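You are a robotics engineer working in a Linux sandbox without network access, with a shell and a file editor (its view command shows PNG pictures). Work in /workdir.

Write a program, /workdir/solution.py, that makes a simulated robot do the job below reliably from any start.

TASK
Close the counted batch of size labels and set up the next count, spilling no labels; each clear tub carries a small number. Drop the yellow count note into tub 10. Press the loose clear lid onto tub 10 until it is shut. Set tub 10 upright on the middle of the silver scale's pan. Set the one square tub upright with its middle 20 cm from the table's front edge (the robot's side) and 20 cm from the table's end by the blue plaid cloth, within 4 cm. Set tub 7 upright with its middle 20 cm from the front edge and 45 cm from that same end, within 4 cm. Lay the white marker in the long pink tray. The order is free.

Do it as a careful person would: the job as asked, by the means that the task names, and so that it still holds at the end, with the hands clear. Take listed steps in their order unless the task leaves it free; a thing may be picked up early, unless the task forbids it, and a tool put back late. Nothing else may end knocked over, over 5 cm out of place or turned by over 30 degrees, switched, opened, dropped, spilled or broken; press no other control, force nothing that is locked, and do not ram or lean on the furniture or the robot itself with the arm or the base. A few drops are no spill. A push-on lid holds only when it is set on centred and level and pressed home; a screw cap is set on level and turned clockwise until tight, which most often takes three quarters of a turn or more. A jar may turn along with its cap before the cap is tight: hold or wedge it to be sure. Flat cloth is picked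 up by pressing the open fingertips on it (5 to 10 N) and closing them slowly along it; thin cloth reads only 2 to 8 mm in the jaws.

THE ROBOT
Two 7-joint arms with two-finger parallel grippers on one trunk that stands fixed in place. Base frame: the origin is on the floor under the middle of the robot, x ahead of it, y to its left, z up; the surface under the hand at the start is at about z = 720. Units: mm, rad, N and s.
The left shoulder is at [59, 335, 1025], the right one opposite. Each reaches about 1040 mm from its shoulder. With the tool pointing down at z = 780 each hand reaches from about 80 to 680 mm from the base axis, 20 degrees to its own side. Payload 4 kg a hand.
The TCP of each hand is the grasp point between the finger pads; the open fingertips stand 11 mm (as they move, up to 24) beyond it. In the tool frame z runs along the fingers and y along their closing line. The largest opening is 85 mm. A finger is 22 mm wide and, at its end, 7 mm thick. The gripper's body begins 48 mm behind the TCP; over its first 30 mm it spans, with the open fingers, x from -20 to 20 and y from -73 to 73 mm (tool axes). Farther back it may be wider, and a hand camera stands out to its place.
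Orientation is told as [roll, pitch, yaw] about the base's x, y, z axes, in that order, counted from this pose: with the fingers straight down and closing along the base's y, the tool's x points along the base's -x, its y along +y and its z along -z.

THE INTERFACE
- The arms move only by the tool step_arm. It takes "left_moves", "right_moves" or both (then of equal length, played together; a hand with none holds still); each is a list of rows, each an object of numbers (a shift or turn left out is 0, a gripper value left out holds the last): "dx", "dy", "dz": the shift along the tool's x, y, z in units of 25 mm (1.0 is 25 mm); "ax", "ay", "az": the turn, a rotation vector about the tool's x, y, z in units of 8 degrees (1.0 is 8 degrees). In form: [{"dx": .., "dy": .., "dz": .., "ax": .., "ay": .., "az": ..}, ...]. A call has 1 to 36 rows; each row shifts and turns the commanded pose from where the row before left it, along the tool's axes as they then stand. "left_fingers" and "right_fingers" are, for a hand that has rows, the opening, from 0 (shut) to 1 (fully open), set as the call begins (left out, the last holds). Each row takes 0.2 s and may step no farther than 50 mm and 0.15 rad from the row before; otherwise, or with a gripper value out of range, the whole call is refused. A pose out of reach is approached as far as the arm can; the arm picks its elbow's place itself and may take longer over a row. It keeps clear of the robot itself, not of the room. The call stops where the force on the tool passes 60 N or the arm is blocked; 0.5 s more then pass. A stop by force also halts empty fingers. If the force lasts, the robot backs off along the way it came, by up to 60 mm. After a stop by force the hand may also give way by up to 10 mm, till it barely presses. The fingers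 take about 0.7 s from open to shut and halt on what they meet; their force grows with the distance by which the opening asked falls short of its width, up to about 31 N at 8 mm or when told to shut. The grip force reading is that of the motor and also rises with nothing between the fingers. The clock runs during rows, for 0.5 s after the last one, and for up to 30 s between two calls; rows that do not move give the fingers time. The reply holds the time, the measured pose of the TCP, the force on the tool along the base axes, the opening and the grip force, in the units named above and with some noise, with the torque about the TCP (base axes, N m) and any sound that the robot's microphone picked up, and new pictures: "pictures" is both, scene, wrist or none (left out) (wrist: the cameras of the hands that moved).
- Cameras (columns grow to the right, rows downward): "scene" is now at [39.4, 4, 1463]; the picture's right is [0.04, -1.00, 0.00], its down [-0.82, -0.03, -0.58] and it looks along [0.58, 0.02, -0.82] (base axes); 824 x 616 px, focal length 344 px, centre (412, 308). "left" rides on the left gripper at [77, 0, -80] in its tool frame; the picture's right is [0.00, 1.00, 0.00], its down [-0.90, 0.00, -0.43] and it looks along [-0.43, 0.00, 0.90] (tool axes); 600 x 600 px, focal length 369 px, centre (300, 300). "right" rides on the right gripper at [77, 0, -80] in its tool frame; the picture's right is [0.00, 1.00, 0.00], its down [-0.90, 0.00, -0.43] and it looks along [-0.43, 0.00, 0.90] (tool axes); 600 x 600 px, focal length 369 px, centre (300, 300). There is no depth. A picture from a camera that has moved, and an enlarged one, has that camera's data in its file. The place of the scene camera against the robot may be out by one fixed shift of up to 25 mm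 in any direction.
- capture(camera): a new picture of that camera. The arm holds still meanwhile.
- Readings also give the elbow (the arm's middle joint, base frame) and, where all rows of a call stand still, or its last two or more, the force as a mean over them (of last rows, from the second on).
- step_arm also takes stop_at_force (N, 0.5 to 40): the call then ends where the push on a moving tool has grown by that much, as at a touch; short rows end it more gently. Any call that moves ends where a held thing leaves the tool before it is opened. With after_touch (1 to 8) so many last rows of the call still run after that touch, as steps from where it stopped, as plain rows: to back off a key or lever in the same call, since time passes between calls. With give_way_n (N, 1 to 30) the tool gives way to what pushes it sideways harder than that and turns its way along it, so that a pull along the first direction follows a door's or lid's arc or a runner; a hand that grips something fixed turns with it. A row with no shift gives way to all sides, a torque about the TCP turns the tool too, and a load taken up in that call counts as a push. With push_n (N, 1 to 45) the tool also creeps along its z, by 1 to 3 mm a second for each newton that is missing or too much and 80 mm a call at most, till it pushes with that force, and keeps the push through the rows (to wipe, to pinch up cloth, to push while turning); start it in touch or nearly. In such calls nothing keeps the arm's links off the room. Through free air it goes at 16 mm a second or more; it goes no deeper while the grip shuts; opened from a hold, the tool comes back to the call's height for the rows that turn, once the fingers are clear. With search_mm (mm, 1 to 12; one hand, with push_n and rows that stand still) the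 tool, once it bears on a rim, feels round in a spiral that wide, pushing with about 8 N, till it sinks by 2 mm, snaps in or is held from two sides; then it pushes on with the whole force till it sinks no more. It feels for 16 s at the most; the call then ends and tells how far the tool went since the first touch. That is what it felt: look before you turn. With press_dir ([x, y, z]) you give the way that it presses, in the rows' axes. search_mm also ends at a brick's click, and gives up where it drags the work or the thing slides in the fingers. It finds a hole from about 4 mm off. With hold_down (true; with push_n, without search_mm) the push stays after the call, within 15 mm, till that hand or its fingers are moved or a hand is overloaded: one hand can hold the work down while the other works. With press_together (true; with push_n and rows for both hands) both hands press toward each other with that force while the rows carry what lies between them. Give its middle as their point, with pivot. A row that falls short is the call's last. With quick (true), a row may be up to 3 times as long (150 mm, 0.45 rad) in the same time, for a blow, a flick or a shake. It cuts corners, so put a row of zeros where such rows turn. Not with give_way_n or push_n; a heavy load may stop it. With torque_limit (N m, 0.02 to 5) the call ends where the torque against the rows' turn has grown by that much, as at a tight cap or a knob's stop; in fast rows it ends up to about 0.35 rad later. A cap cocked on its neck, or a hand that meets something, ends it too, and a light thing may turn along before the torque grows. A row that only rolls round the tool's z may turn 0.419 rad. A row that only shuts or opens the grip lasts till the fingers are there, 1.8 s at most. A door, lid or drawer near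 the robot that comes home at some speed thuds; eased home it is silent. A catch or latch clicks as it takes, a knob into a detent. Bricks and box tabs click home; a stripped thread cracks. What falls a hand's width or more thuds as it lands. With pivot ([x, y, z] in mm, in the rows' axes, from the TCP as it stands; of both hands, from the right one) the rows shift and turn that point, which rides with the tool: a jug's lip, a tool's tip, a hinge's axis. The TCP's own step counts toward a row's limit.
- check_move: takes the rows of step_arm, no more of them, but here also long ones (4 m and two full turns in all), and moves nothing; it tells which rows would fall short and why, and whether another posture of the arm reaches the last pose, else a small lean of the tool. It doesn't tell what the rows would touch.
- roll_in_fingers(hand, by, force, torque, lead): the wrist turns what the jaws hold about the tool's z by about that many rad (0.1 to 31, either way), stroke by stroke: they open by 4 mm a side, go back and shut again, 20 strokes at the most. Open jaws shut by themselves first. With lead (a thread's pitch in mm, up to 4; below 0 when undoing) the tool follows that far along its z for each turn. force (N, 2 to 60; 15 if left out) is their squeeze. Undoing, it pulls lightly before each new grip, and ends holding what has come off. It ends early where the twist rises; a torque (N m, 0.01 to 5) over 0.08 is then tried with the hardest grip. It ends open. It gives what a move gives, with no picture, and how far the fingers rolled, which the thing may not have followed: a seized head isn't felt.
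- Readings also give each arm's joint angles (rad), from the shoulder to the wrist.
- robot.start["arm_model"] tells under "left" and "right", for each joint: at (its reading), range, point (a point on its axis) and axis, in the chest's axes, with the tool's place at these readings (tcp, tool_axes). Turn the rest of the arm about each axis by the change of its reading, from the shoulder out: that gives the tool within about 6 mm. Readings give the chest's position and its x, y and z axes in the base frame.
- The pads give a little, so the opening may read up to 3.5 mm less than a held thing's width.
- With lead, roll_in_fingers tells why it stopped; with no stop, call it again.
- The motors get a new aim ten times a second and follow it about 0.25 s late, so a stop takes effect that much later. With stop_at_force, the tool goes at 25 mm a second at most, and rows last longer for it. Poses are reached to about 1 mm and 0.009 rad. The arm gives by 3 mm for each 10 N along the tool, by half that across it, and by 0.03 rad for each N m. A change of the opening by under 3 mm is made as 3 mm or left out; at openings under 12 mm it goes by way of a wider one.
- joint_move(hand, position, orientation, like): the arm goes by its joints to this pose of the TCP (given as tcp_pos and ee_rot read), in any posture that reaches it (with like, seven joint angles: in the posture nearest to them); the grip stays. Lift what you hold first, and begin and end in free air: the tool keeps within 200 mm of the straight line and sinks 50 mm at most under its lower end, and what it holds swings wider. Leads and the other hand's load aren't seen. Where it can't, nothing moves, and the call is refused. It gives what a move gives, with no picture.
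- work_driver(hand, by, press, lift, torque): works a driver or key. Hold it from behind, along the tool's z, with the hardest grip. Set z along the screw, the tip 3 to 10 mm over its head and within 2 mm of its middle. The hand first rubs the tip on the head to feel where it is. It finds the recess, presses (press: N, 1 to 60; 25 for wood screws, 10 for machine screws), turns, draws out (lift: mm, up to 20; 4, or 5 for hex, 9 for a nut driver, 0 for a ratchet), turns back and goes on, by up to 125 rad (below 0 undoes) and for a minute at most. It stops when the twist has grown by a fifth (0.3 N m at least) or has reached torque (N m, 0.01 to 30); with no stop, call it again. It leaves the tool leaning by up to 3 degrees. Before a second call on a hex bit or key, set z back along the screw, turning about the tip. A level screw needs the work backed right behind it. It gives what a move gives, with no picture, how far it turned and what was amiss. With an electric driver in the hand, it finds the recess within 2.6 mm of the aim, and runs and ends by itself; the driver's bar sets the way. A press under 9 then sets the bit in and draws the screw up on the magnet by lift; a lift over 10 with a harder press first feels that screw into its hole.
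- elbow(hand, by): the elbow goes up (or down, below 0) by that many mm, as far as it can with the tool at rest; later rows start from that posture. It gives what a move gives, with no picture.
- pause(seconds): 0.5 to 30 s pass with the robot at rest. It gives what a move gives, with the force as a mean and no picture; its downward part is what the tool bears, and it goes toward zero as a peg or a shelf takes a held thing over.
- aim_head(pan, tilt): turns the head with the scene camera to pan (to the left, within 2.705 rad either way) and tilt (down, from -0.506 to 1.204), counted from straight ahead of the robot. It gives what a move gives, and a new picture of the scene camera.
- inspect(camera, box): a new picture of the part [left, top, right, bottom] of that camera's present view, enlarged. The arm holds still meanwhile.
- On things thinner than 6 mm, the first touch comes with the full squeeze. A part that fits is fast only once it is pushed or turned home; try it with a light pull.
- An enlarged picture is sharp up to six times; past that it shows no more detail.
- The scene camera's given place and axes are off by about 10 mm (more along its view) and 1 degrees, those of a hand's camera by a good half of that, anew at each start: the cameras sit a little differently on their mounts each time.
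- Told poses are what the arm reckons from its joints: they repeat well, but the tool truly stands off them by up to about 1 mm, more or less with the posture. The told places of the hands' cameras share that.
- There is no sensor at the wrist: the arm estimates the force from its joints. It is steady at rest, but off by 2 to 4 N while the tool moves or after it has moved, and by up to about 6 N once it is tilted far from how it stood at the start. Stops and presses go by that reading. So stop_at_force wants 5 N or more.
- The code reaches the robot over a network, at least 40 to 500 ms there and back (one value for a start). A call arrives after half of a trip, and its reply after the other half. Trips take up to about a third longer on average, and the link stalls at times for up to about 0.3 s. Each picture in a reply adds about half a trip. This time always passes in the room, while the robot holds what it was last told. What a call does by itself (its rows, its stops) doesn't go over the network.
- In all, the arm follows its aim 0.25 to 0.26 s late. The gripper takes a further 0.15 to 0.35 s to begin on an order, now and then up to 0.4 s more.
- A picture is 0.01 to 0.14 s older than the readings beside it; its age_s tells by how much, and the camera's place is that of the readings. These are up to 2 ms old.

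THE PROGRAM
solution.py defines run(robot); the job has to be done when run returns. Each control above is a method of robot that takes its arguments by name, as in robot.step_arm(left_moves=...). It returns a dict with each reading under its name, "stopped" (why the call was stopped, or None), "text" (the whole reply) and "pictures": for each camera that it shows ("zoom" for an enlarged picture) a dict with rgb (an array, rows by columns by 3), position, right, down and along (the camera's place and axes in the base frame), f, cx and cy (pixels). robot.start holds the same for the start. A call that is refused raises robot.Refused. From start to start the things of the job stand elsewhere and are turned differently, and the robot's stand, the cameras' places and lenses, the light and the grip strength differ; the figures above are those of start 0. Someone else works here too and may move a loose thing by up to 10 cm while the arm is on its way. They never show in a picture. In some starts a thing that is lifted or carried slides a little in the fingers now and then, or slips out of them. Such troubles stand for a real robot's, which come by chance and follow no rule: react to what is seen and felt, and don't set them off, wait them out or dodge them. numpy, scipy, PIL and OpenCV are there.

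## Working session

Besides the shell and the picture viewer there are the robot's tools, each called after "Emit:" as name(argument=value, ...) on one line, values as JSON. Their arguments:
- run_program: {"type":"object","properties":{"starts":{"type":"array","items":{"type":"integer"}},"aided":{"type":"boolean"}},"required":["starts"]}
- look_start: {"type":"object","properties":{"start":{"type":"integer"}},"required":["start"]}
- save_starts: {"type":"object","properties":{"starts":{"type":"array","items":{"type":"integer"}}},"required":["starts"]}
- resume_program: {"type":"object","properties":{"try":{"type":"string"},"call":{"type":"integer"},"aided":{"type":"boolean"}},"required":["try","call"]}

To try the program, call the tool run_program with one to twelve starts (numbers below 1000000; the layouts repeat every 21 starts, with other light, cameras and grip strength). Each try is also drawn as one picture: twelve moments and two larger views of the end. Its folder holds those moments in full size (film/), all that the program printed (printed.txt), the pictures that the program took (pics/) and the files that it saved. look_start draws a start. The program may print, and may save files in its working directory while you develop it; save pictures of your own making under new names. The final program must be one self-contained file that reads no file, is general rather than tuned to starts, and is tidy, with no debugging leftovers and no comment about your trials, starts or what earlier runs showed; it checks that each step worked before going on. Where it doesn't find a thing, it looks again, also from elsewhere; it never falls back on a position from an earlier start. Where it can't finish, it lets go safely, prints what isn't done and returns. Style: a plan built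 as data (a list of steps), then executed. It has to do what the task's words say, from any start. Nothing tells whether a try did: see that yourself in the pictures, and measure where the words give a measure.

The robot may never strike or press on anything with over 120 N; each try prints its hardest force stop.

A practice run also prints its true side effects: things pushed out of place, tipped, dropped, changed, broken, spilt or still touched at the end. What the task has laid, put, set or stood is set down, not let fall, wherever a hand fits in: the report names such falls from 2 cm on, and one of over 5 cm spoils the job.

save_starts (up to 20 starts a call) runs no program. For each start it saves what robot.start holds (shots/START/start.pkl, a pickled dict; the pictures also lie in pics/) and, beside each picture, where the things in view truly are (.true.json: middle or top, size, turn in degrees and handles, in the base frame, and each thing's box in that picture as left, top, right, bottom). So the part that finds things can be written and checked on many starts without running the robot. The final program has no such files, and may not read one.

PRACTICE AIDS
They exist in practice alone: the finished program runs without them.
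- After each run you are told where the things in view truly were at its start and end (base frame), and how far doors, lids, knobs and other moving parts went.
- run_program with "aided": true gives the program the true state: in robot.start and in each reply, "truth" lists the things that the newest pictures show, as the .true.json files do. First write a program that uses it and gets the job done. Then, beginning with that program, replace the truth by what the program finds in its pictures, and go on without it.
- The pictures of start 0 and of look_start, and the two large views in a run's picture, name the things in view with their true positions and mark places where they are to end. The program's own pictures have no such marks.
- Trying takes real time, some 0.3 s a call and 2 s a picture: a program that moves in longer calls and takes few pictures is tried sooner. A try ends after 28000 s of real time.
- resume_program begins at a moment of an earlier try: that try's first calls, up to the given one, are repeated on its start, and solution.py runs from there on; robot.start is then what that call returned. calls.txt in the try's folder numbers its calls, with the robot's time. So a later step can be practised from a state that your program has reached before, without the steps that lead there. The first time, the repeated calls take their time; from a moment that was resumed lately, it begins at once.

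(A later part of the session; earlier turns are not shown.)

Emit:
run_program(starts=[8,3,17,4,11,0], aided=true)

```text
start 8: the program ran to its end; ended at 86 s after 32 calls; force stops 0; side effects: none; picture: runs/012_start8/film.png
truly, at the start (base frame, mm): count note middle [590.0, 310.0, 721.0], its own corners [[561.0, 323.0, 722.0], [576.0, 281.0, 722.0], [619.0, 297.0, 720.0], [604.0, 338.0, 720.0]], 100% lying open; number 10 tub middle [487.0, 70.0, 749.0], turned 99.0 degrees; kitchen scale pan top [538.0, -250.0, 738.0], turned -90.0 degrees; marker pen middle [784.0, 58.0, 727.0], turned -37.0 degrees; pen tray top [675.0, -185.0, 724.0], turned -90.0 degrees; number 7 tub middle [878.0, -34.0, 742.0], turned -101.0 degrees; square number 8 tub middle [800.0, 256.0, 756.0], turned -90.0 degrees; tub lid middle [550.0, -70.0, 723.0], turned -90.0 degrees; kitchen scale middle [520.0, -250.0, 729.0], turned -90.0 degrees; kitchen scale tare button middle [434.0, -305.0, 739.0], slid to -0.0 (shut 0.0, open 2.0); long pink tray middle [675.0, -185.0, 725.0], turned -90.0 degrees; xxxl size label middle [742.0, 232.0, 728.0], its own corners [[749.0, 244.0, 730.0], [736.0, 243.0, 725.0], [735.0, 220.0, 726.0], [748.0, 220.0, 733.0]], 100% lying open; count slip middle [676.0, -3.0, 724.0], its own corners [[665.0, 5.0, 725.0], [670.0, -16.0, 725.0], [688.0, -12.0, 725.0], [683.0, 10.0, 725.0]], 100% lying open; xxxl size label middle [750.0, 264.0, 729.0], its own corners [[759.0, 274.0, 730.0], [745.0, 277.0, 729.0], [741.0, 253.0, 728.0], [754.0, 251.0, 730.0]], 100% lying open; xxxl size label middle [748.0, 293.0, 727.0], its own corners [[753.0, 306.0, 725.0], [739.0, 304.0, 725.0], [742.0, 280.0, 727.0], [756.0, 282.0,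 728.0]], 100% lying open; xxxl size label middle [748.0, 224.0, 729.0], its own corners [[744.0, 237.0, 727.0], [757.0, 235.0, 731.0], [753.0, 211.0, 731.0], [740.0, 213.0, 728.0]], 100% lying open
truly, at the end (base frame, mm): count note middle [590.0, 310.0, 721.0], its own corners [[561.0, 323.0, 722.0], [576.0, 281.0, 722.0], [619.0, 297.0, 720.0], [604.0, 338.0, 720.0]], 100% lying open; number 10 tub middle [487.0, 70.0, 749.0], turned 99.0 degrees; kitchen scale pan top [538.0, -250.0, 738.0], turned -90.0 degrees; marker pen middle [784.0, 58.0, 727.0], turned -37.0 degrees; pen tray top [675.0, -185.0, 724.0], turned -90.0 degrees; number 7 tub middle [878.0, -34.0, 742.0], turned -101.0 degrees; square number 8 tub middle [800.0, 256.0, 756.0], turned -90.0 degrees; count slip middle [676.0, -3.0, 724.0], its own corners [[665.0, 5.0, 725.0], [670.0, -16.0, 725.0], [688.0, -12.0, 725.0], [683.0, 10.0, 725.0]], 100% lying open; tub lid middle [550.0, -70.0, 723.0], turned -90.0 degrees; tape tag middle [733.0, 10.0, 721.0], turned -72.0 degrees; long pink tray middle [675.0, -185.0, 725.0], turned -90.0 degrees; eraser middle [804.0, 12.0, 723.0], turned -57.0 degrees; stray blank label middle [802.0, 42.0, 721.0], its own corners [[790.0, 35.0, 721.0], [802.0, 28.0, 721.0], [814.0, 49.0, 721.0], [801.0, 56.0, 721.0]], 100% lying open; kitchen scale middle [520.0, -250.0, 729.0], turned -90.0 degrees; marker cap middle [818.0, 103.0, 728.0], turned -37.0 degrees; blank label middle [870.0, 87.0, 722.0], its own corners [[881.0, 79.0, 722.0], [882.0, 93.0, 722.0], [859.0, 96.0, 722.0], [857.0, 82.0, 722.0]], 100% lying open
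truly, parts that move: kitchen scale tare button slides from 0 (shut) to 2 (open) mm: -0 at the start, -0 to -0 on the way, -0 at the end
right [ 420. -330. 1040.] gap [0.49 0.45] dq [ 0.   -0.01  0.01  0.   -0.01 -0.01  0.01] t 2.9 
left [ 420.  330. 1040.] gap [0.   0.28] dq [ 0.03 -0.01  0.03  0.   -0.01 -0.    0.01] t 8.3 
left [523.46 220.   935.55] gap [0.41 0.33] dq [ 0.01  0.   -0.   -0.    0.01  0.01 -0.  ] t 2.2 
left [504.12 157.85 923.92] gap [0.29 0.35] dq [ 0.01 -0.01  0.02 -0.   -0.02 -0.01  0.02] t 5.1 
left [548.27 205.67 935.55] gap [0.16 0.34] dq [ 0.   -0.    0.01  0.   -0.01 -0.    0.  ] t 2.8 
left [481.82 220.   928.21] gap [0.5  0.25] dq [ 0.04 -0.02  0.06  0.   -0.04 -0.02  0.03] t 4.8 
left [556.54 220.   935.55] gap [0.67 0.15] dq [-0.    0.   -0.   -0.01 -0.    0.   -0.  ] t 2.6 
left [600. 200. 950.] gap [0.54 0.17] dq [-0.01  0.   -0.01  0.    0.01 -0.   -0.  ] t 9.7 
left [ 420.  420. 1040.] gap [0.68 0.16] dq [ 0.1  -0.02  0.14  0.   -0.04 -0.    0.04] t 16.7 
right [ 420. -150. 1040.] gap [0.41 0.16] dq [-0.    0.   -0.01 -0.    0.   -0.   -0.  ] t 2.3 
right [ 523.46 -100.    935.55] gap [0.55 0.11] dq [ 0.01 -0.    0.02  0.   -0.01 -0.01  0.01] t 1.9 
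right [504.12 -37.85 923.92] gap [0.37 0.2 ] dq [ 0.01 -0.    0.02 -0.   -0.02 -0.01  0.01] t 4.8 
right [548.27 -85.67 935.55] gap [1.   0.19] dq [ 0.02 -0.01  0.04  0.   -0.03 -0.01  0.02] t 2.9 
right [ 481.82 -100.    928.21] gap [0.56 0.3 ] dq [ 0.02 -0.01  0.02  0.   -0.01 -0.01  0.01] t 5.4 
right [ 556.54 -100.    935.55] gap [0.4  0.06] dq [ 0.01 -0.01  0.02  0.   -0.01 -0.01  0.01] t 2.4 
right [480.  50. 910.] gap [0.57 0.16] dq [ 0. -0.  0. -0. -0. -0.  0.] t 8.0 
right [640. -60. 950.] gap [1.   0.17] dq [ 0. -0.  0. -0.  0. -0.  0.] t 2.7

start 3: the program ran to its end; ended at 97 s after 32 calls; force stops 0; side effects: none; picture: runs/012_start3/film.png
truly, at the start (base frame, mm): count note middle [490.0, 310.0, 721.0], its own corners [[461.0, 323.0, 722.0], [476.0, 282.0, 722.0], [519.0, 297.0, 720.0], [504.0, 338.0, 720.0]], 100% lying open; number 10 tub middle [378.0, 97.0, 749.0], turned -96.0 degrees; kitchen scale pan top [438.0, -250.0, 738.0], turned -90.0 degrees; marker pen middle [684.0, 58.0, 727.0], turned -37.0 degrees; pen tray top [575.0, -185.0, 724.0], turned -90.0 degrees; number 7 tub middle [778.0, -34.0, 742.0], turned -101.0 degrees; square number 8 tub middle [700.0, 256.0, 756.0], turned -90.0 degrees; tub lid middle [450.0, -70.0, 723.0], turned -90.0 degrees; kitchen scale middle [420.0, -250.0, 729.0], turned -90.0 degrees; long pink tray middle [575.0, -185.0, 725.0], turned -90.0 degrees; kitchen scale tare button middle [334.0, -305.0, 739.0], slid to -0.0 (shut 0.0, open 2.0); xxxl size label middle [648.0, 293.0, 727.0], its own corners [[653.0, 306.0, 725.0], [639.0, 304.0, 725.0], [642.0, 280.0, 727.0], [656.0, 282.0, 728.0]], 100% lying open; xxxl size label middle [655.0, 286.0, 730.0], its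 own corners [[659.0, 272.0, 731.0], [668.0, 282.0, 733.0], [652.0, 299.0, 728.0], [642.0, 289.0, 728.0]], 100% lying open; xxxl size label middle [650.0, 264.0, 729.0], its own corners [[659.0, 274.0, 730.0], [645.0, 277.0, 729.0], [641.0, 253.0, 728.0], [654.0, 251.0, 730.0]], 100% lying open; xxxl size label middle [664.0, 306.0, 728.0], its own corners [[653.0, 315.0, 727.0], [651.0, 301.0, 728.0], [674.0, 297.0, 729.0], [677.0, 310.0, 728.0]], 100% lying open; xxxl size label middle [657.0, 258.0, 731.0], its own corners [[649.0, 247.0, 732.0], [643.0, 259.0, 732.0], [665.0, 269.0, 730.0], [671.0, 256.0, 730.0]], 100% lying open
truly, at the end (base frame, mm): count note middle [490.0, 310.0, 721.0], its own corners [[461.0, 323.0, 722.0], [476.0, 282.0, 722.0], [519.0, 297.0, 720.0], [504.0, 338.0, 720.0]], 100% lying open; number 10 tub middle [378.0, 97.0, 749.0], turned -96.0 degrees; kitchen scale pan top [438.0, -250.0, 738.0], turned -90.0 degrees; marker pen middle [684.0, 58.0, 727.0], turned -37.0 degrees; pen tray top [575.0, -185.0, 724.0], turned -90.0 degrees; number 7 tub middle [778.0, -34.0, 742.0], turned -101.0 degrees; square number 8 tub middle [700.0, 256.0, 756.0], turned -90.0 degrees; tape tag middle [633.0, 10.0, 721.0], turned -72.0 degrees; count slip middle [576.0, -3.0, 724.0], its own corners [[565.0, 5.0, 725.0], [570.0, -16.0, 725.0], [588.0, -12.0, 725.0], [583.0, 10.0, 725.0]], 100% lying open; eraser middle [704.0, 12.0, 723.0], turned -57.0 degrees; stray blank label middle [702.0, 42.0, 721.0], its own corners [[690.0, 35.0, 721.0], [702.0, 28.0, 721.0], [714.0, 50.0, 721.0], [701.0, 56.0, 721.0]], 100% lying open; long pink tray middle [575.0, -185.0, 725.0], turned -90.0 degrees; marker cap middle [718.0, 103.0, 728.0], turned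 -37.0 degrees; tub lid middle [450.0, -70.0, 723.0], turned -90.0 degrees; blank label middle [770.0, 87.0, 722.0], its own corners [[781.0, 79.0, 722.0], [782.0, 93.0, 722.0], [759.0, 96.0, 722.0], [757.0, 82.0, 722.0]], 100% lying open; blank label middle [785.0, 73.0, 721.0], its own corners [[775.0, 64.0, 721.0], [788.0, 59.0, 721.0], [796.0, 81.0, 721.0], [783.0, 86.0, 721.0]], 100% lying open
truly, parts that move: kitchen scale tare button slides from 0 (shut) to 2 (open) mm: -0 at the start, -0 to -0 on the way, -0 at the end
right [ 420. -330. 1040.] gap [0.37 0.16] dq [ 0.01 -0.01  0.02  0.   -0.01 -0.    0.01] t 2.4 
left [ 420.  330. 1040.] gap [0.44 0.  ] dq [ 0.04 -0.01  0.05  0.   -0.01 -0.    0.02] t 17.3 
left [523.46 220.   935.55] gap [0.25 0.  ] dq [-0.  0.  0. -0. -0. -0. -0.] t 2.4 
left [504.12 157.85 923.92] gap [0.95 0.15] dq [ 0.02 -0.01  0.04 -0.   -0.02 -0.01  0.02] t 5.3 
left [548.27 205.67 935.55] gap [0.58 0.34] dq [ 0.01 -0.01  0.02  0.   -0.01 -0.01  0.01] t 2.9 
left [481.82 220.   928.21] gap [0.98 0.33] dq [ 0.05 -0.01  0.06 -0.01 -0.04 -0.01  0.04] t 5.0 
left [556.54 220.   935.55] gap [0.56 0.3 ] dq [ 0.   -0.   -0.    0.01  0.01 -0.   -0.  ] t 2.8 
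left [600. 200. 950.] gap [0.24 0.28] dq [-0.    0.   -0.01 -0.    0.    0.   -0.  ] t 10.0 
left [ 420.  420. 1040.] gap [0.37 0.17] dq [ 0.1  -0.02  0.14  0.   -0.04 -0.01  0.05] t 16.9 
right [ 420. -150. 1040.] gap [0.67 0.11] dq [ 0.  0. -0.  0.  0. -0. -0.] t 2.4 
right [ 523.46 -100.    935.55] gap [0.43 0.16] dq [ 0.  0.  0. -0. -0.  0.  0.] t 2.1 
right [504.12 -37.85 923.92] gap [0.66 0.15] dq [ 0.01 -0.01  0.02  0.   -0.01 -0.01  0.01] t 5.0 
right [548.27 -85.67 935.55] gap [0.36 0.14] dq [ 0.02 -0.01  0.04  0.   -0.03 -0.01  0.02] t 3.2 
right [ 481.82 -100.    928.21] gap [0.45 0.14] dq [ 0.01 -0.01  0.02 -0.   -0.02 -0.01  0.02] t 5.4 
right [ 556.54 -100.    935.55] gap [0.26 0.19] dq [-0.02  0.01 -0.04  0.    0.03  0.01 -0.02] t 2.7 
right [480.  50. 910.] gap [0.22 0.16] dq [-0.   -0.   -0.    0.    0.   -0.   -0.01] t 8.3 
right [640. -60. 950.] gap [0.68 0.31] dq [ 0.    0.   -0.   -0.01 -0.    0.    0.  ] t 2.9

start 17: the program ran to its end; ended at 88 s after 32 calls; force stops 0; side effects: none; picture: runs/012_start17/film.png
truly, at the start (base frame, mm): count note middle [490.0, 310.0, 721.0], its own corners [[461.0, 323.0, 722.0], [476.0, 282.0, 722.0], [519.0, 297.0, 720.0], [504.0, 338.0, 720.0]], 100% lying open; number 10 tub middle [440.0, 94.0, 749.0], turned -5.0 degrees; kitchen scale pan top [438.0, -250.0, 738.0], turned -90.0 degrees; marker pen middle [684.0, 58.0, 727.0], turned -37.0 degrees; pen tray top [576.0, -185.0, 724.0], turned -90.0 degrees; number 7 tub middle [778.0, -34.0, 742.0], turned -101.0 degrees; square number 8 tub middle [699.0, 257.0, 756.0], turned -90.0 degrees; tub lid middle [450.0, -70.0, 723.0], turned -90.0 degrees; kitchen scale middle [420.0, -250.0, 729.0], turned -90.0 degrees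; long pink tray middle [576.0, -185.0, 725.0], turned -90.0 degrees; kitchen scale tare button middle [334.0, -305.0, 739.0], slid to -0.0 (shut 0.0, open 2.0); count slip middle [577.0, -3.0, 724.0], its own corners [[565.0, 5.0, 725.0], [570.0, -16.0, 725.0], [588.0, -11.0, 725.0], [583.0, 10.0, 725.0]], 100% lying open; tape tag middle [633.0, 10.0, 721.0], turned -72.0 degrees; xxxl size label middle [642.0, 232.0, 728.0], its own corners [[648.0, 244.0, 730.0], [636.0, 244.0, 725.0], [635.0, 220.0, 726.0], [648.0, 220.0, 733.0]], 100% lying open; filled mailing bag middle [670.0, -363.0, 765.0]; xxxl size label middle [648.0, 224.0, 729.0], its own corners [[644.0, 237.0, 727.0], [657.0, 235.0, 731.0], [653.0, 211.0, 731.0], [640.0, 213.0, 728.0]], 100% lying open
truly, at the end (base frame, mm): count note middle [490.0, 310.0, 721.0], its own corners [[461.0, 323.0, 722.0], [476.0, 282.0, 722.0], [519.0, 297.0, 720.0], [504.0, 338.0, 720.0]], 100% lying open; number 10 tub middle [440.0, 94.0, 749.0], turned -5.0 degrees; kitchen scale pan top [438.0, -250.0, 738.0], turned -90.0 degrees; marker pen middle [684.0, 58.0, 727.0], turned -37.0 degrees; pen tray top [576.0, -185.0, 724.0], turned -90.0 degrees; number 7 tub middle [778.0, -34.0, 742.0], turned -101.0 degrees; square number 8 tub middle [699.0, 257.0, 756.0], turned -90.0 degrees; tape tag middle [633.0, 10.0, 721.0], turned -72.0 degrees; count slip middle [577.0, -3.0, 724.0], its own corners [[565.0, 5.0, 725.0], [570.0, -16.0, 725.0], [588.0, -11.0, 725.0], [583.0, 10.0, 725.0]], 100% lying open; eraser middle [704.0, 12.0, 723.0], turned -57.0 degrees; stray blank label middle [702.0, 42.0, 721.0], its own corners [[690.0, 35.0, 721.0], [702.0, 28.0, 721.0], [714.0, 50.0, 721.0], [701.0, 56.0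, 721.0]], 100% lying open; long pink tray middle [576.0, -185.0, 725.0], turned -90.0 degrees; marker cap middle [718.0, 103.0, 728.0], turned -37.0 degrees; tub lid middle [450.0, -70.0, 723.0], turned -90.0 degrees; blank label middle [770.0, 88.0, 722.0], its own corners [[781.0, 79.0, 722.0], [782.0, 93.0, 722.0], [759.0, 96.0, 722.0], [757.0, 82.0, 722.0]], 100% lying open; blank label middle [785.0, 73.0, 721.0], its own corners [[774.0, 64.0, 721.0], [788.0, 59.0, 721.0], [796.0, 81.0, 721.0], [783.0, 86.0, 721.0]], 100% lying open
truly, parts that move: kitchen scale tare button slides from 0 (shut) to 2 (open) mm: -0 at the start, -0 to -0 on the way, -0 at the end
right [ 420. -330. 1040.] gap [0.54 0.11] dq [ 0.03 -0.01  0.05  0.   -0.02 -0.    0.02] t 2.4 
left [ 420.  330. 1040.] gap [0.47 0.17] dq [ 0.03 -0.01  0.04  0.   -0.01 -0.    0.01] t 8.2 
left [523.46 220.   935.55] gap [0.79 0.  ] dq [-0.  0. -0.  0.  0. -0. -0.] t 2.4 
left [504.12 157.85 923.92] gap [0.49 0.31] dq [ 0.02 -0.01  0.03 -0.   -0.01 -0.01  0.02] t 5.3 
left [548.27 205.67 935.55] gap [0.43 0.24] dq [ 0.01 -0.01  0.02  0.   -0.01 -0.01  0.  ] t 2.9 
left [481.82 220.   928.21] gap [0.38 0.3 ] dq [ 0.04 -0.01  0.05  0.   -0.03 -0.02  0.04] t 5.0 
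left [556.54 220.   935.55] gap [0.71 0.19] dq [ 0.01 -0.    0.02  0.   -0.01 -0.    0.  ] t 2.9 
left [600. 200. 950.] gap [0.42 0.29] dq [-0.01  0.   -0.01  0.    0.    0.    0.  ] t 9.9 
left [ 420.  420. 1040.] gap [0.42 0.23] dq [ 0.12 -0.03  0.16  0.01 -0.05 -0.01  0.05] t 17.0 
right [ 420. -150. 1040.] gap [0.46 0.  ] dq [-0.01  0.   -0.01 -0.    0.01  0.   -0.01] t 2.4 
right [ 523.46 -100.    935.55] gap [0.83 0.11] dq [ 0. -0.  0. -0. -0. -0.  0.] t 2.0 
right [504.12 -37.85 923.92] gap [0.58 0.25] dq [ 0.01 -0.01  0.03 -0.   -0.02 -0.01  0.01] t 5.1 
right [548.27 -85.67 935.55] gap [0.37 0.3 ] dq [ 0.01 -0.01  0.03  0.   -0.03 -0.01  0.02] t 3.1 
right [ 481.82 -100.    928.21] gap [0.3  0.09] dq [ 0.02 -0.01  0.02  0.   -0.01 -0.01  0.01] t 5.5 
right [ 556.54 -100.    935.55] gap [0.41 0.15] dq [-0.02  0.01 -0.04  0.    0.03  0.01 -0.02] t 2.6 
right [480.  50. 910.] gap [0.24 0.17] dq [ 0. -0.  0.  0.  0. -0.  0.] t 8.3 
right [640. -60. 950.] gap [0.14 0.03] dq [ 0.   -0.    0.01  0.   -0.01 -0.    0.  ] t 3.0

start 4: the program ran to its end; ended at 82 s after 32 calls; force stops 0; side effects: none; picture: runs/012_start4/film.png
truly, at the start (base frame, mm): count note middle [540.0, 210.0, 721.0], its own corners [[511.0, 223.0, 722.0], [526.0, 182.0, 722.0], [569.0, 197.0, 720.0], [554.0, 238.0, 720.0]], 100% lying open; number 10 tub middle [564.0, 5.0, 749.0], turned 91.0 degrees; kitchen scale pan top [488.0, -350.0, 738.0], turned -90.0 degrees; marker pen middle [734.0, -42.0, 727.0], turned -37.0 degrees; pen tray top [625.0, -285.0, 724.0], turned -90.0 degrees; number 7 tub middle [828.0, -134.0, 742.0], turned -101.0 degrees; square number 8 tub middle [750.0, 156.0, 756.0], turned -90.0 degrees; tub lid middle [500.0,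 -170.0, 723.0], turned -90.0 degrees; kitchen scale middle [470.0, -350.0, 729.0], turned -90.0 degrees; kitchen scale tare button middle [384.0, -405.0, 739.0], slid to -0.0 (shut 0.0, open 2.0); long pink tray middle [625.0, -285.0, 725.0], turned -90.0 degrees; xxxl size label middle [692.0, 132.0, 728.0], its own corners [[698.0, 144.0, 730.0], [686.0, 143.0, 725.0], [685.0, 120.0, 726.0], [698.0, 120.0, 733.0]], 100% lying open; count slip middle [626.0, -103.0, 724.0], its own corners [[615.0, -95.0, 725.0], [620.0, -116.0, 725.0], [638.0, -112.0, 725.0], [633.0, -90.0, 725.0]], 100% lying open; xxxl size label middle [698.0, 124.0, 729.0], its own corners [[694.0, 137.0, 727.0], [707.0, 135.0, 731.0], [703.0, 111.0, 731.0], [690.0, 113.0, 728.0]], 100% lying open; xxxl size label middle [700.0, 164.0, 729.0], its own corners [[709.0, 174.0, 730.0], [695.0, 177.0, 729.0], [691.0, 153.0, 728.0], [704.0, 151.0, 730.0]], 100% lying open; xxl size label middle [701.0, 148.0, 727.0], its own corners [[703.0, 134.0, 726.0], [690.0, 140.0, 725.0], [699.0, 162.0, 728.0], [712.0, 156.0, 728.0]], 100% lying open
truly, at the end (base frame, mm): count note middle [540.0, 210.0, 721.0], its own corners [[511.0, 223.0, 722.0], [526.0, 182.0, 722.0], [569.0, 197.0, 720.0], [554.0, 238.0, 720.0]], 100% lying open; number 10 tub middle [564.0, 5.0, 749.0], turned 91.0 degrees; kitchen scale pan top [488.0, -350.0, 738.0], turned -90.0 degrees; marker pen middle [734.0, -42.0, 727.0], turned -37.0 degrees; pen tray top [625.0, -285.0, 724.0], turned -90.0 degrees; number 7 tub middle [828.0, -134.0, 742.0], turned -101.0 degrees; square number 8 tub middle [750.0, 156.0, 756.0], turned -90.0 degrees; count slip middle [626.0, -103.0, 724.0], its own corners [[615.0, -95.0, 725.0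], [620.0, -116.0, 725.0], [638.0, -112.0, 725.0], [633.0, -90.0, 725.0]], 100% lying open; tape tag middle [683.0, -90.0, 721.0], turned -72.0 degrees; eraser middle [754.0, -88.0, 723.0], turned -57.0 degrees; stray blank label middle [752.0, -58.0, 721.0], its own corners [[740.0, -65.0, 721.0], [752.0, -72.0, 721.0], [764.0, -51.0, 721.0], [751.0, -44.0, 721.0]], 100% lying open; marker cap middle [768.0, 3.0, 728.0], turned -37.0 degrees; xxxl size label middle [719.0, 107.0, 730.0], its own corners [[730.0, 116.0, 730.0], [732.0, 103.0, 730.0], [709.0, 98.0, 729.0], [706.0, 112.0, 731.0]], 100% lying open; tub lid middle [500.0, -170.0, 723.0], turned -90.0 degrees; xxxl size label middle [720.0, 111.0, 729.0], its own corners [[733.0, 106.0, 728.0], [731.0, 120.0, 730.0], [708.0, 116.0, 731.0], [709.0, 103.0, 728.0]], 100% lying open; xxxl size label middle [706.0, 115.0, 727.0], its own corners [[715.0, 125.0, 728.0], [702.0, 128.0, 726.0], [697.0, 105.0, 726.0], [710.0, 102.0, 727.0]], 100% lying open
truly, parts that move: kitchen scale tare button slides from 0 (shut) to 2 (open) mm: -0 at the start, -0 to -0 on the way, -0 at the end
right [ 420. -330. 1040.] gap [0.62 0.21] dq [ 0.01 -0.    0.    0.    0.    0.    0.  ] t 2.4 
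left [ 420.  330. 1040.] gap [0.51 0.11] dq [ 0.02 -0.    0.02  0.   -0.01 -0.    0.01] t 2.7 
left [523.46 220.   935.55] gap [0.61 0.26] dq [-0.    0.01 -0.   -0.    0.    0.    0.  ] t 2.4 
left [504.12 157.85 923.92] gap [0.21 0.12] dq [ 0.01 -0.01  0.03 -0.   -0.02 -0.01  0.02] t 5.2 
left [548.27 205.67 935.55] gap [0.5  0.27] dq [ 0.01 -0.    0.01 -0.   -0.01  0.    0.01] t 2.9 
left [481.82 220.   928.21] gap [0.64 0.12] dq [ 0.03 -0.01  0.04  0.   -0.03 -0.01  0.03] t 4.9 
left [556.54 220.   935.55] gap [0.52 0.15] dq [ 0.   -0.    0.01 -0.   -0.   -0.    0.  ] t 2.8 
left [600. 200. 950.] gap [0.49 0.14] dq [-0.01  0.01 -0.02 -0.    0.01  0.01 -0.01] t 9.9 
left [ 420.  420. 1040.] gap [0.58 0.18] dq [ 0.12 -0.03  0.16  0.01 -0.05 -0.01  0.05] t 16.8 
right [ 420. -150. 1040.] gap [0.46 0.16] dq [-0.    0.01 -0.01 -0.    0.    0.   -0.  ] t 2.4 
right [ 523.46 -100.    935.55] gap [0.39 0.29] dq [ 0.    0.    0.   -0.   -0.01  0.    0.01] t 2.0 
right [504.12 -37.85 923.92] gap [0.32 0.23] dq [ 0.01 -0.01  0.02  0.01 -0.01 -0.01  0.01] t 5.0 
right [548.27 -85.67 935.55] gap [0.06 0.26] dq [-0.    0.   -0.01  0.    0.01  0.   -0.01] t 3.1 
right [ 481.82 -100.    928.21] gap [0.36 0.23] dq [ 0.01 -0.01  0.02  0.   -0.01 -0.01  0.  ] t 5.4 
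right [ 556.54 -100.    935.55] gap [0.34 0.23] dq [-0.01  0.01 -0.03 -0.    0.02  0.01 -0.01] t 2.6 
right [480.  50. 910.] gap [0.46 0.16] dq [-0.    0.   -0.01  0.    0.01 -0.   -0.01] t 8.2 
right [640. -60. 950.] gap [0.41 0.28] dq [ 0.    0.   -0.   -0.01 -0.    0.01  0.  ] t 2.9

start 11: the program ran to its end; ended at 83 s after 32 calls; force stops 0; side effects: none; picture: runs/012_start11/film.png
truly, at the start (base frame, mm): count note middle [540.0, 260.0, 721.0], its own corners [[511.0, 273.0, 722.0], [526.0, 232.0, 722.0], [569.0, 247.0, 720.0], [554.0, 288.0, 720.0]], 100% lying open; number 10 tub middle [482.0, 59.0, 749.0], turned -152.0 degrees; kitchen scale pan top [488.0, -300.0, 738.0], turned -90.0 degrees; marker pen middle [734.0, 8.0, 727.0], turned -37.0 degrees; pen tray top [625.0, -235.0, 724.0], turned -90.0 degrees; number 7 tub middle [828.0, -84.0, 742.0], turned -101.0 degrees; square number 8 tub middle [750.0, 206.0, 756.0], turned -90.0 degrees; kitchen scale middle [470.0, -300.0, 729.0], turned -90.0 degrees; tub lid middle [500.0, -120.0, 723.0], turned -90.0 degrees; kitchen scale tare button middle [384.0, -355.0, 739.0], slid to -0.0 (shut 0.0, open 2.0); long pink tray middle [625.0, -235.0, 725.0], turned -90.0 degrees; xxxl size label middle [697.0, 243.0, 727.0], its own corners [[703.0, 256.0, 725.0], [689.0, 254.0, 725.0], [692.0, 230.0, 727.0], [706.0, 232.0, 728.0]], 100% lying open; xxxl size label middle [700.0, 214.0, 729.0], its own corners [[709.0, 224.0, 730.0], [695.0, 227.0, 729.0], [691.0, 203.0, 728.0], [704.0, 201.0, 730.0]], 100% lying open; xxxl size label middle [692.0, 182.0, 728.0], its own corners [[698.0, 194.0, 730.0], [686.0, 193.0, 725.0], [685.0, 170.0, 726.0], [698.0, 170.0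, 733.0]], 100% lying open; xxxl size label middle [705.0, 236.0, 730.0], its own corners [[709.0, 222.0, 731.0], [718.0, 232.0, 733.0], [702.0, 249.0, 728.0], [692.0, 239.0, 728.0]], 100% lying open; xxxl size label middle [707.0, 208.0, 731.0], its own corners [[699.0, 197.0, 732.0], [693.0, 209.0, 732.0], [715.0, 219.0, 730.0], [721.0, 206.0, 730.0]], 100% lying open
truly, at the end (base frame, mm): count note middle [540.0, 260.0, 721.0], its own corners [[511.0, 273.0, 722.0], [526.0, 232.0, 722.0], [569.0, 247.0, 720.0], [554.0, 288.0, 720.0]], 100% lying open; number 10 tub middle [482.0, 59.0, 749.0], turned -152.0 degrees; kitchen scale pan top [488.0, -300.0, 738.0], turned -90.0 degrees; marker pen middle [734.0, 8.0, 727.0], turned -37.0 degrees; pen tray top [625.0, -235.0, 724.0], turned -90.0 degrees; number 7 tub middle [828.0, -84.0, 742.0], turned -101.0 degrees; square number 8 tub middle [750.0, 206.0, 756.0], turned -90.0 degrees; count slip middle [626.0, -53.0, 724.0], its own corners [[615.0, -45.0, 725.0], [620.0, -66.0, 725.0], [638.0, -62.0, 725.0], [633.0, -40.0, 725.0]], 100% lying open; tape tag middle [683.0, -40.0, 721.0], turned -72.0 degrees; eraser middle [754.0, -38.0, 723.0], turned -57.0 degrees; stray blank label middle [752.0, -8.0, 721.0], its own corners [[740.0, -15.0, 721.0], [752.0, -22.0, 721.0], [764.0, -1.0, 721.0], [751.0, 6.0, 721.0]], 100% lying open; tub lid middle [500.0, -120.0, 723.0], turned -90.0 degrees; marker cap middle [768.0, 53.0, 728.0], turned -37.0 degrees; long pink tray middle [625.0, -235.0, 725.0], turned -90.0 degrees; blank label middle [818.0, 43.0, 723.0], its own corners [[805.0, 48.0, 723.0], [807.0, 35.0, 724.0], [831.0, 37.0, 723.0], [829.0, 51.0, 723.0]], 100% lying open; blank label middle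 [820.0, 37.0, 722.0], its own corners [[831.0, 29.0, 722.0], [832.0, 43.0, 722.0], [809.0, 46.0, 722.0], [807.0, 32.0, 722.0]], 100% lying open
truly, parts that move: kitchen scale tare button slides from 0 (shut) to 2 (open) mm: -0 at the start, -0 to -0 on the way, -0 at the end
right [ 420. -330. 1040.] gap [0.3  0.31] dq [ 0.01  0.    0.01 -0.    0.    0.01  0.  ] t 2.2 
left [ 420.  330. 1040.] gap [0.41 0.31] dq [ 0.    0.    0.   -0.   -0.    0.    0.01] t 2.6 
left [523.46 220.   935.55] gap [0.48 0.2 ] dq [-0.  0. -0. -0. -0. -0.  0.] t 2.4 
left [504.12 157.85 923.92] gap [0.49 0.02] dq [ 0.01 -0.01  0.03 -0.   -0.02 -0.01  0.01] t 5.3 
left [548.27 205.67 935.55] gap [0.15 0.14] dq [ 0. -0.  0.  0. -0. -0.  0.] t 3.0 
left [481.82 220.   928.21] gap [0.36 0.35] dq [ 0.04 -0.01  0.05  0.   -0.02 -0.01  0.02] t 5.0 
left [556.54 220.   935.55] gap [0.27 0.27] dq [ 0.01 -0.    0.01  0.   -0.01 -0.    0.  ] t 2.9 
left [600. 200. 950.] gap [0.73 0.15] dq [-0.    0.   -0.01  0.    0.    0.   -0.  ] t 9.9 
left [ 420.  420. 1040.] gap [0.51 0.27] dq [ 0.13 -0.03  0.18  0.01 -0.05 -0.01  0.05] t 17.0 
right [ 420. -150. 1040.] gap [0.64 0.06] dq [-0.01  0.   -0.01  0.    0.   -0.   -0.  ] t 2.4 
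right [ 523.46 -100.    935.55] gap [0.67 0.11] dq [ 0.01 -0.    0.01 -0.   -0.01 -0.    0.01] t 2.1 
right [504.12 -37.85 923.92] gap [0.19 0.28] dq [ 0.01 -0.01  0.02 -0.   -0.02 -0.    0.01] t 5.0 
right [548.27 -85.67 935.55] gap [0.46 0.37] dq [ 0.02 -0.01  0.05 -0.   -0.03 -0.    0.02] t 3.2 
right [ 481.82 -100.    928.21] gap [0.84 0.22] dq [ 0.03 -0.01  0.04 -0.   -0.02 -0.01  0.01] t 5.5 
right [ 556.54 -100.    935.55] gap [0.56 0.25] dq [-0.02  0.01 -0.03  0.01  0.02  0.   -0.02] t 2.7 
right [480.  50. 910.] gap [0.81 0.28] dq [ 0. -0.  0.  0.  0. -0. -0.] t 8.3 
right [640. -60. 950.] gap [0.95 0.32] dq [ 0.    0.    0.   -0.01 -0.01  0.    0.01] t 3.0

start 0: the program ran to its end; ended at 87 s after 32 calls; force stops 0; side effects: none; picture: runs/012_start0/film.png
truly, at the start (base frame, mm): count note middle [490.0, 260.0, 721.0], its own corners [[461.0, 273.0, 722.0], [476.0, 232.0, 722.0], [519.0, 247.0, 720.0], [504.0, 288.0, 720.0]], 100% lying open; number 10 tub middle [490.0, 40.0, 749.0], turned -90.0 degrees; kitchen scale pan top [438.0, -300.0, 738.0], turned -90.0 degrees; marker pen middle [684.0, 8.0, 727.0], turned -37.0 degrees; pen tray top [575.0, -299.0, 724.0], turned 92.0 degrees; number 7 tub middle [778.0, -84.0, 742.0], turned -101.0 degrees; square number 8 tub middle [700.0, 206.0, 756.0], turned -90.0 degrees; xxxl size label middle [642.0, 182.0, 728.0], its own corners [[648.0, 194.0, 730.0], [636.0, 193.0, 725.0], [635.0, 170.0, 726.0], [648.0, 170.0, 733.0]], 100% lying open; xxxl size label middle [648.0, 174.0, 729.0], its own corners [[644.0, 187.0, 727.0], [657.0, 185.0, 731.0], [653.0, 161.0, 731.0], [640.0, 163.0, 728.0]], 100% lying open; xxxl size label middle [649.0, 176.0, 728.0], its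 own corners [[659.0, 167.0, 730.0], [662.0, 181.0, 730.0], [640.0, 185.0, 725.0], [637.0, 172.0, 725.0]], 100% lying open; xxxl size label middle [650.0, 214.0, 729.0], its own corners [[659.0, 224.0, 730.0], [645.0, 227.0, 729.0], [641.0, 203.0, 728.0], [654.0, 201.0, 730.0]], 100% lying open; xxl size label middle [651.0, 198.0, 727.0], its own corners [[653.0, 184.0, 726.0], [640.0, 190.0, 725.0], [649.0, 212.0, 728.0], [662.0, 206.0, 728.0]], 100% lying open; xxxl size label middle [657.0, 208.0, 731.0], its own corners [[649.0, 197.0, 732.0], [643.0, 209.0, 732.0], [665.0, 219.0, 730.0], [671.0, 206.0, 730.0]], 100% lying open; xxxl size label middle [661.0, 207.0, 732.0], its own corners [[648.0, 205.0, 733.0], [657.0, 194.0, 734.0], [675.0, 210.0, 730.0], [665.0, 221.0, 731.0]], 100% lying open; xxxl size label middle [656.0, 165.0, 727.0], its own corners [[665.0, 175.0, 728.0], [652.0, 178.0, 726.0], [647.0, 155.0, 726.0], [660.0, 152.0, 727.0]], 100% lying open; xxxl size label middle [659.0, 199.0, 729.0], its own corners [[661.0, 185.0, 729.0], [649.0, 190.0, 729.0], [657.0, 213.0, 729.0], [670.0, 207.0, 729.0]], 100% lying open
truly, at the end (base frame, mm): count note middle [490.0, 260.0, 721.0], its own corners [[461.0, 273.0, 722.0], [476.0, 232.0, 722.0], [519.0, 247.0, 720.0], [504.0, 288.0, 720.0]], 100% lying open; number 10 tub middle [490.0, 40.0, 749.0], turned -90.0 degrees; kitchen scale pan top [438.0, -300.0, 738.0], turned -90.0 degrees; marker pen middle [684.0, 8.0, 727.0], turned -37.0 degrees; pen tray top [575.0, -299.0, 724.0], turned 92.0 degrees; number 7 tub middle [778.0, -84.0, 742.0], turned -101.0 degrees; square number 8 tub middle [700.0, 206.0, 756.0], turned -90.0 degrees; tape tag middle [633.0, -40.0, 721.0], turned -72.0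 degrees; eraser middle [704.0, -38.0, 723.0], turned -57.0 degrees; stray blank label middle [702.0, -8.0, 721.0], its own corners [[690.0, -15.0, 721.0], [702.0, -22.0, 721.0], [714.0, 0.0, 721.0], [701.0, 6.0, 721.0]], 100% lying open; marker cap middle [718.0, 53.0, 728.0], turned -37.0 degrees; blank label middle [770.0, 37.0, 722.0], its own corners [[781.0, 29.0, 722.0], [782.0, 43.0, 722.0], [759.0, 46.0, 722.0], [757.0, 32.0, 722.0]], 100% lying open; blank label middle [768.0, 43.0, 723.0], its own corners [[755.0, 49.0, 723.0], [757.0, 35.0, 724.0], [781.0, 37.0, 723.0], [779.0, 51.0, 723.0]], 100% lying open; blank label middle [769.0, 54.0, 725.0], its own corners [[781.0, 61.0, 726.0], [769.0, 68.0, 723.0], [757.0, 47.0, 725.0], [769.0, 40.0, 727.0]], 100% lying open; blank label middle [785.0, 37.0, 726.0], its own corners [[792.0, 49.0, 726.0], [778.0, 49.0, 726.0], [777.0, 25.0, 727.0], [791.0, 25.0, 727.0]], 100% lying open; clear plastic bag middle [804.0, 48.0, 752.0]
truly, parts that move: kitchen scale tare button slides from 0 (shut) to 2 (open) mm: -0 at the start, -0 to -0 on the way, -0 at the end
right [ 420. -330. 1040.] gap [0.71 0.16] dq [ 0.01 -0.01  0.02  0.   -0.01 -0.    0.01] t 2.2 
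left [ 420.  330. 1040.] gap [0.58 0.16] dq [-0. -0. -0. -0. -0.  0.  0.] t 2.6 
left [523.46 220.   935.55] gap [0.45 0.16] dq [ 0.  0. -0. -0. -0.  0. -0.] t 2.7 
left [504.12 157.85 923.92] gap [0.54 0.17] dq [ 0.02 -0.01  0.04  0.   -0.02 -0.02  0.02] t 5.6 
left [548.27 205.67 935.55] gap [0.79 0.26] dq [ 0.01 -0.01  0.02  0.   -0.01 -0.01  0.01] t 3.3 
left [481.82 220.   928.21] gap [0.44 0.12] dq [ 0.05 -0.02  0.07 -0.   -0.04 -0.01  0.04] t 5.2 
left [556.54 220.   935.55] gap [0.43 0.3 ] dq [ 0.   -0.    0.01  0.   -0.   -0.   -0.  ] t 3.1 
left [600. 200. 950.] gap [0.2  0.19] dq [-0.01  0.   -0.02 -0.    0.01  0.01 -0.01] t 10.2 
left [ 420.  420. 1040.] gap [0.41 0.31] dq [ 0.1  -0.03  0.14  0.01 -0.05 -0.01  0.05] t 17.2 
right [ 420. -150. 1040.] gap [0.24 0.11] dq [-0.  0. -0.  0.  0.  0. -0.] t 2.6 
right [ 523.46 -100.    935.55] gap [0.79 0.2 ] dq [ 0.    0.    0.   -0.01 -0.    0.    0.  ] t 2.4 
right [504.12 -37.85 923.92] gap [0.1  0.31] dq [ 0.01 -0.01  0.03 -0.   -0.02 -0.01  0.01] t 5.3 
right [548.27 -85.67 935.55] gap [0.48 0.15] dq [ 0.02 -0.01  0.04 -0.   -0.03 -0.01  0.02] t 3.4 
right [ 481.82 -100.    928.21] gap [0.4  0.15] dq [ 0.01 -0.    0.02 -0.   -0.02 -0.01  0.02] t 5.7 
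right [ 556.54 -100.    935.55] gap [0.69 0.19] dq [-0.02  0.01 -0.04  0.    0.03  0.01 -0.02] t 3.0 
right [480.  50. 910.] gap [0.17 0.31] dq [ 0.   -0.    0.01  0.    0.   -0.   -0.  ] t 8.6 
right [640. -60. 950.] gap [0.3 0.3] dq [ 0.   -0.    0.01 -0.01 -0.01  0.    0.  ] t 3.2
```

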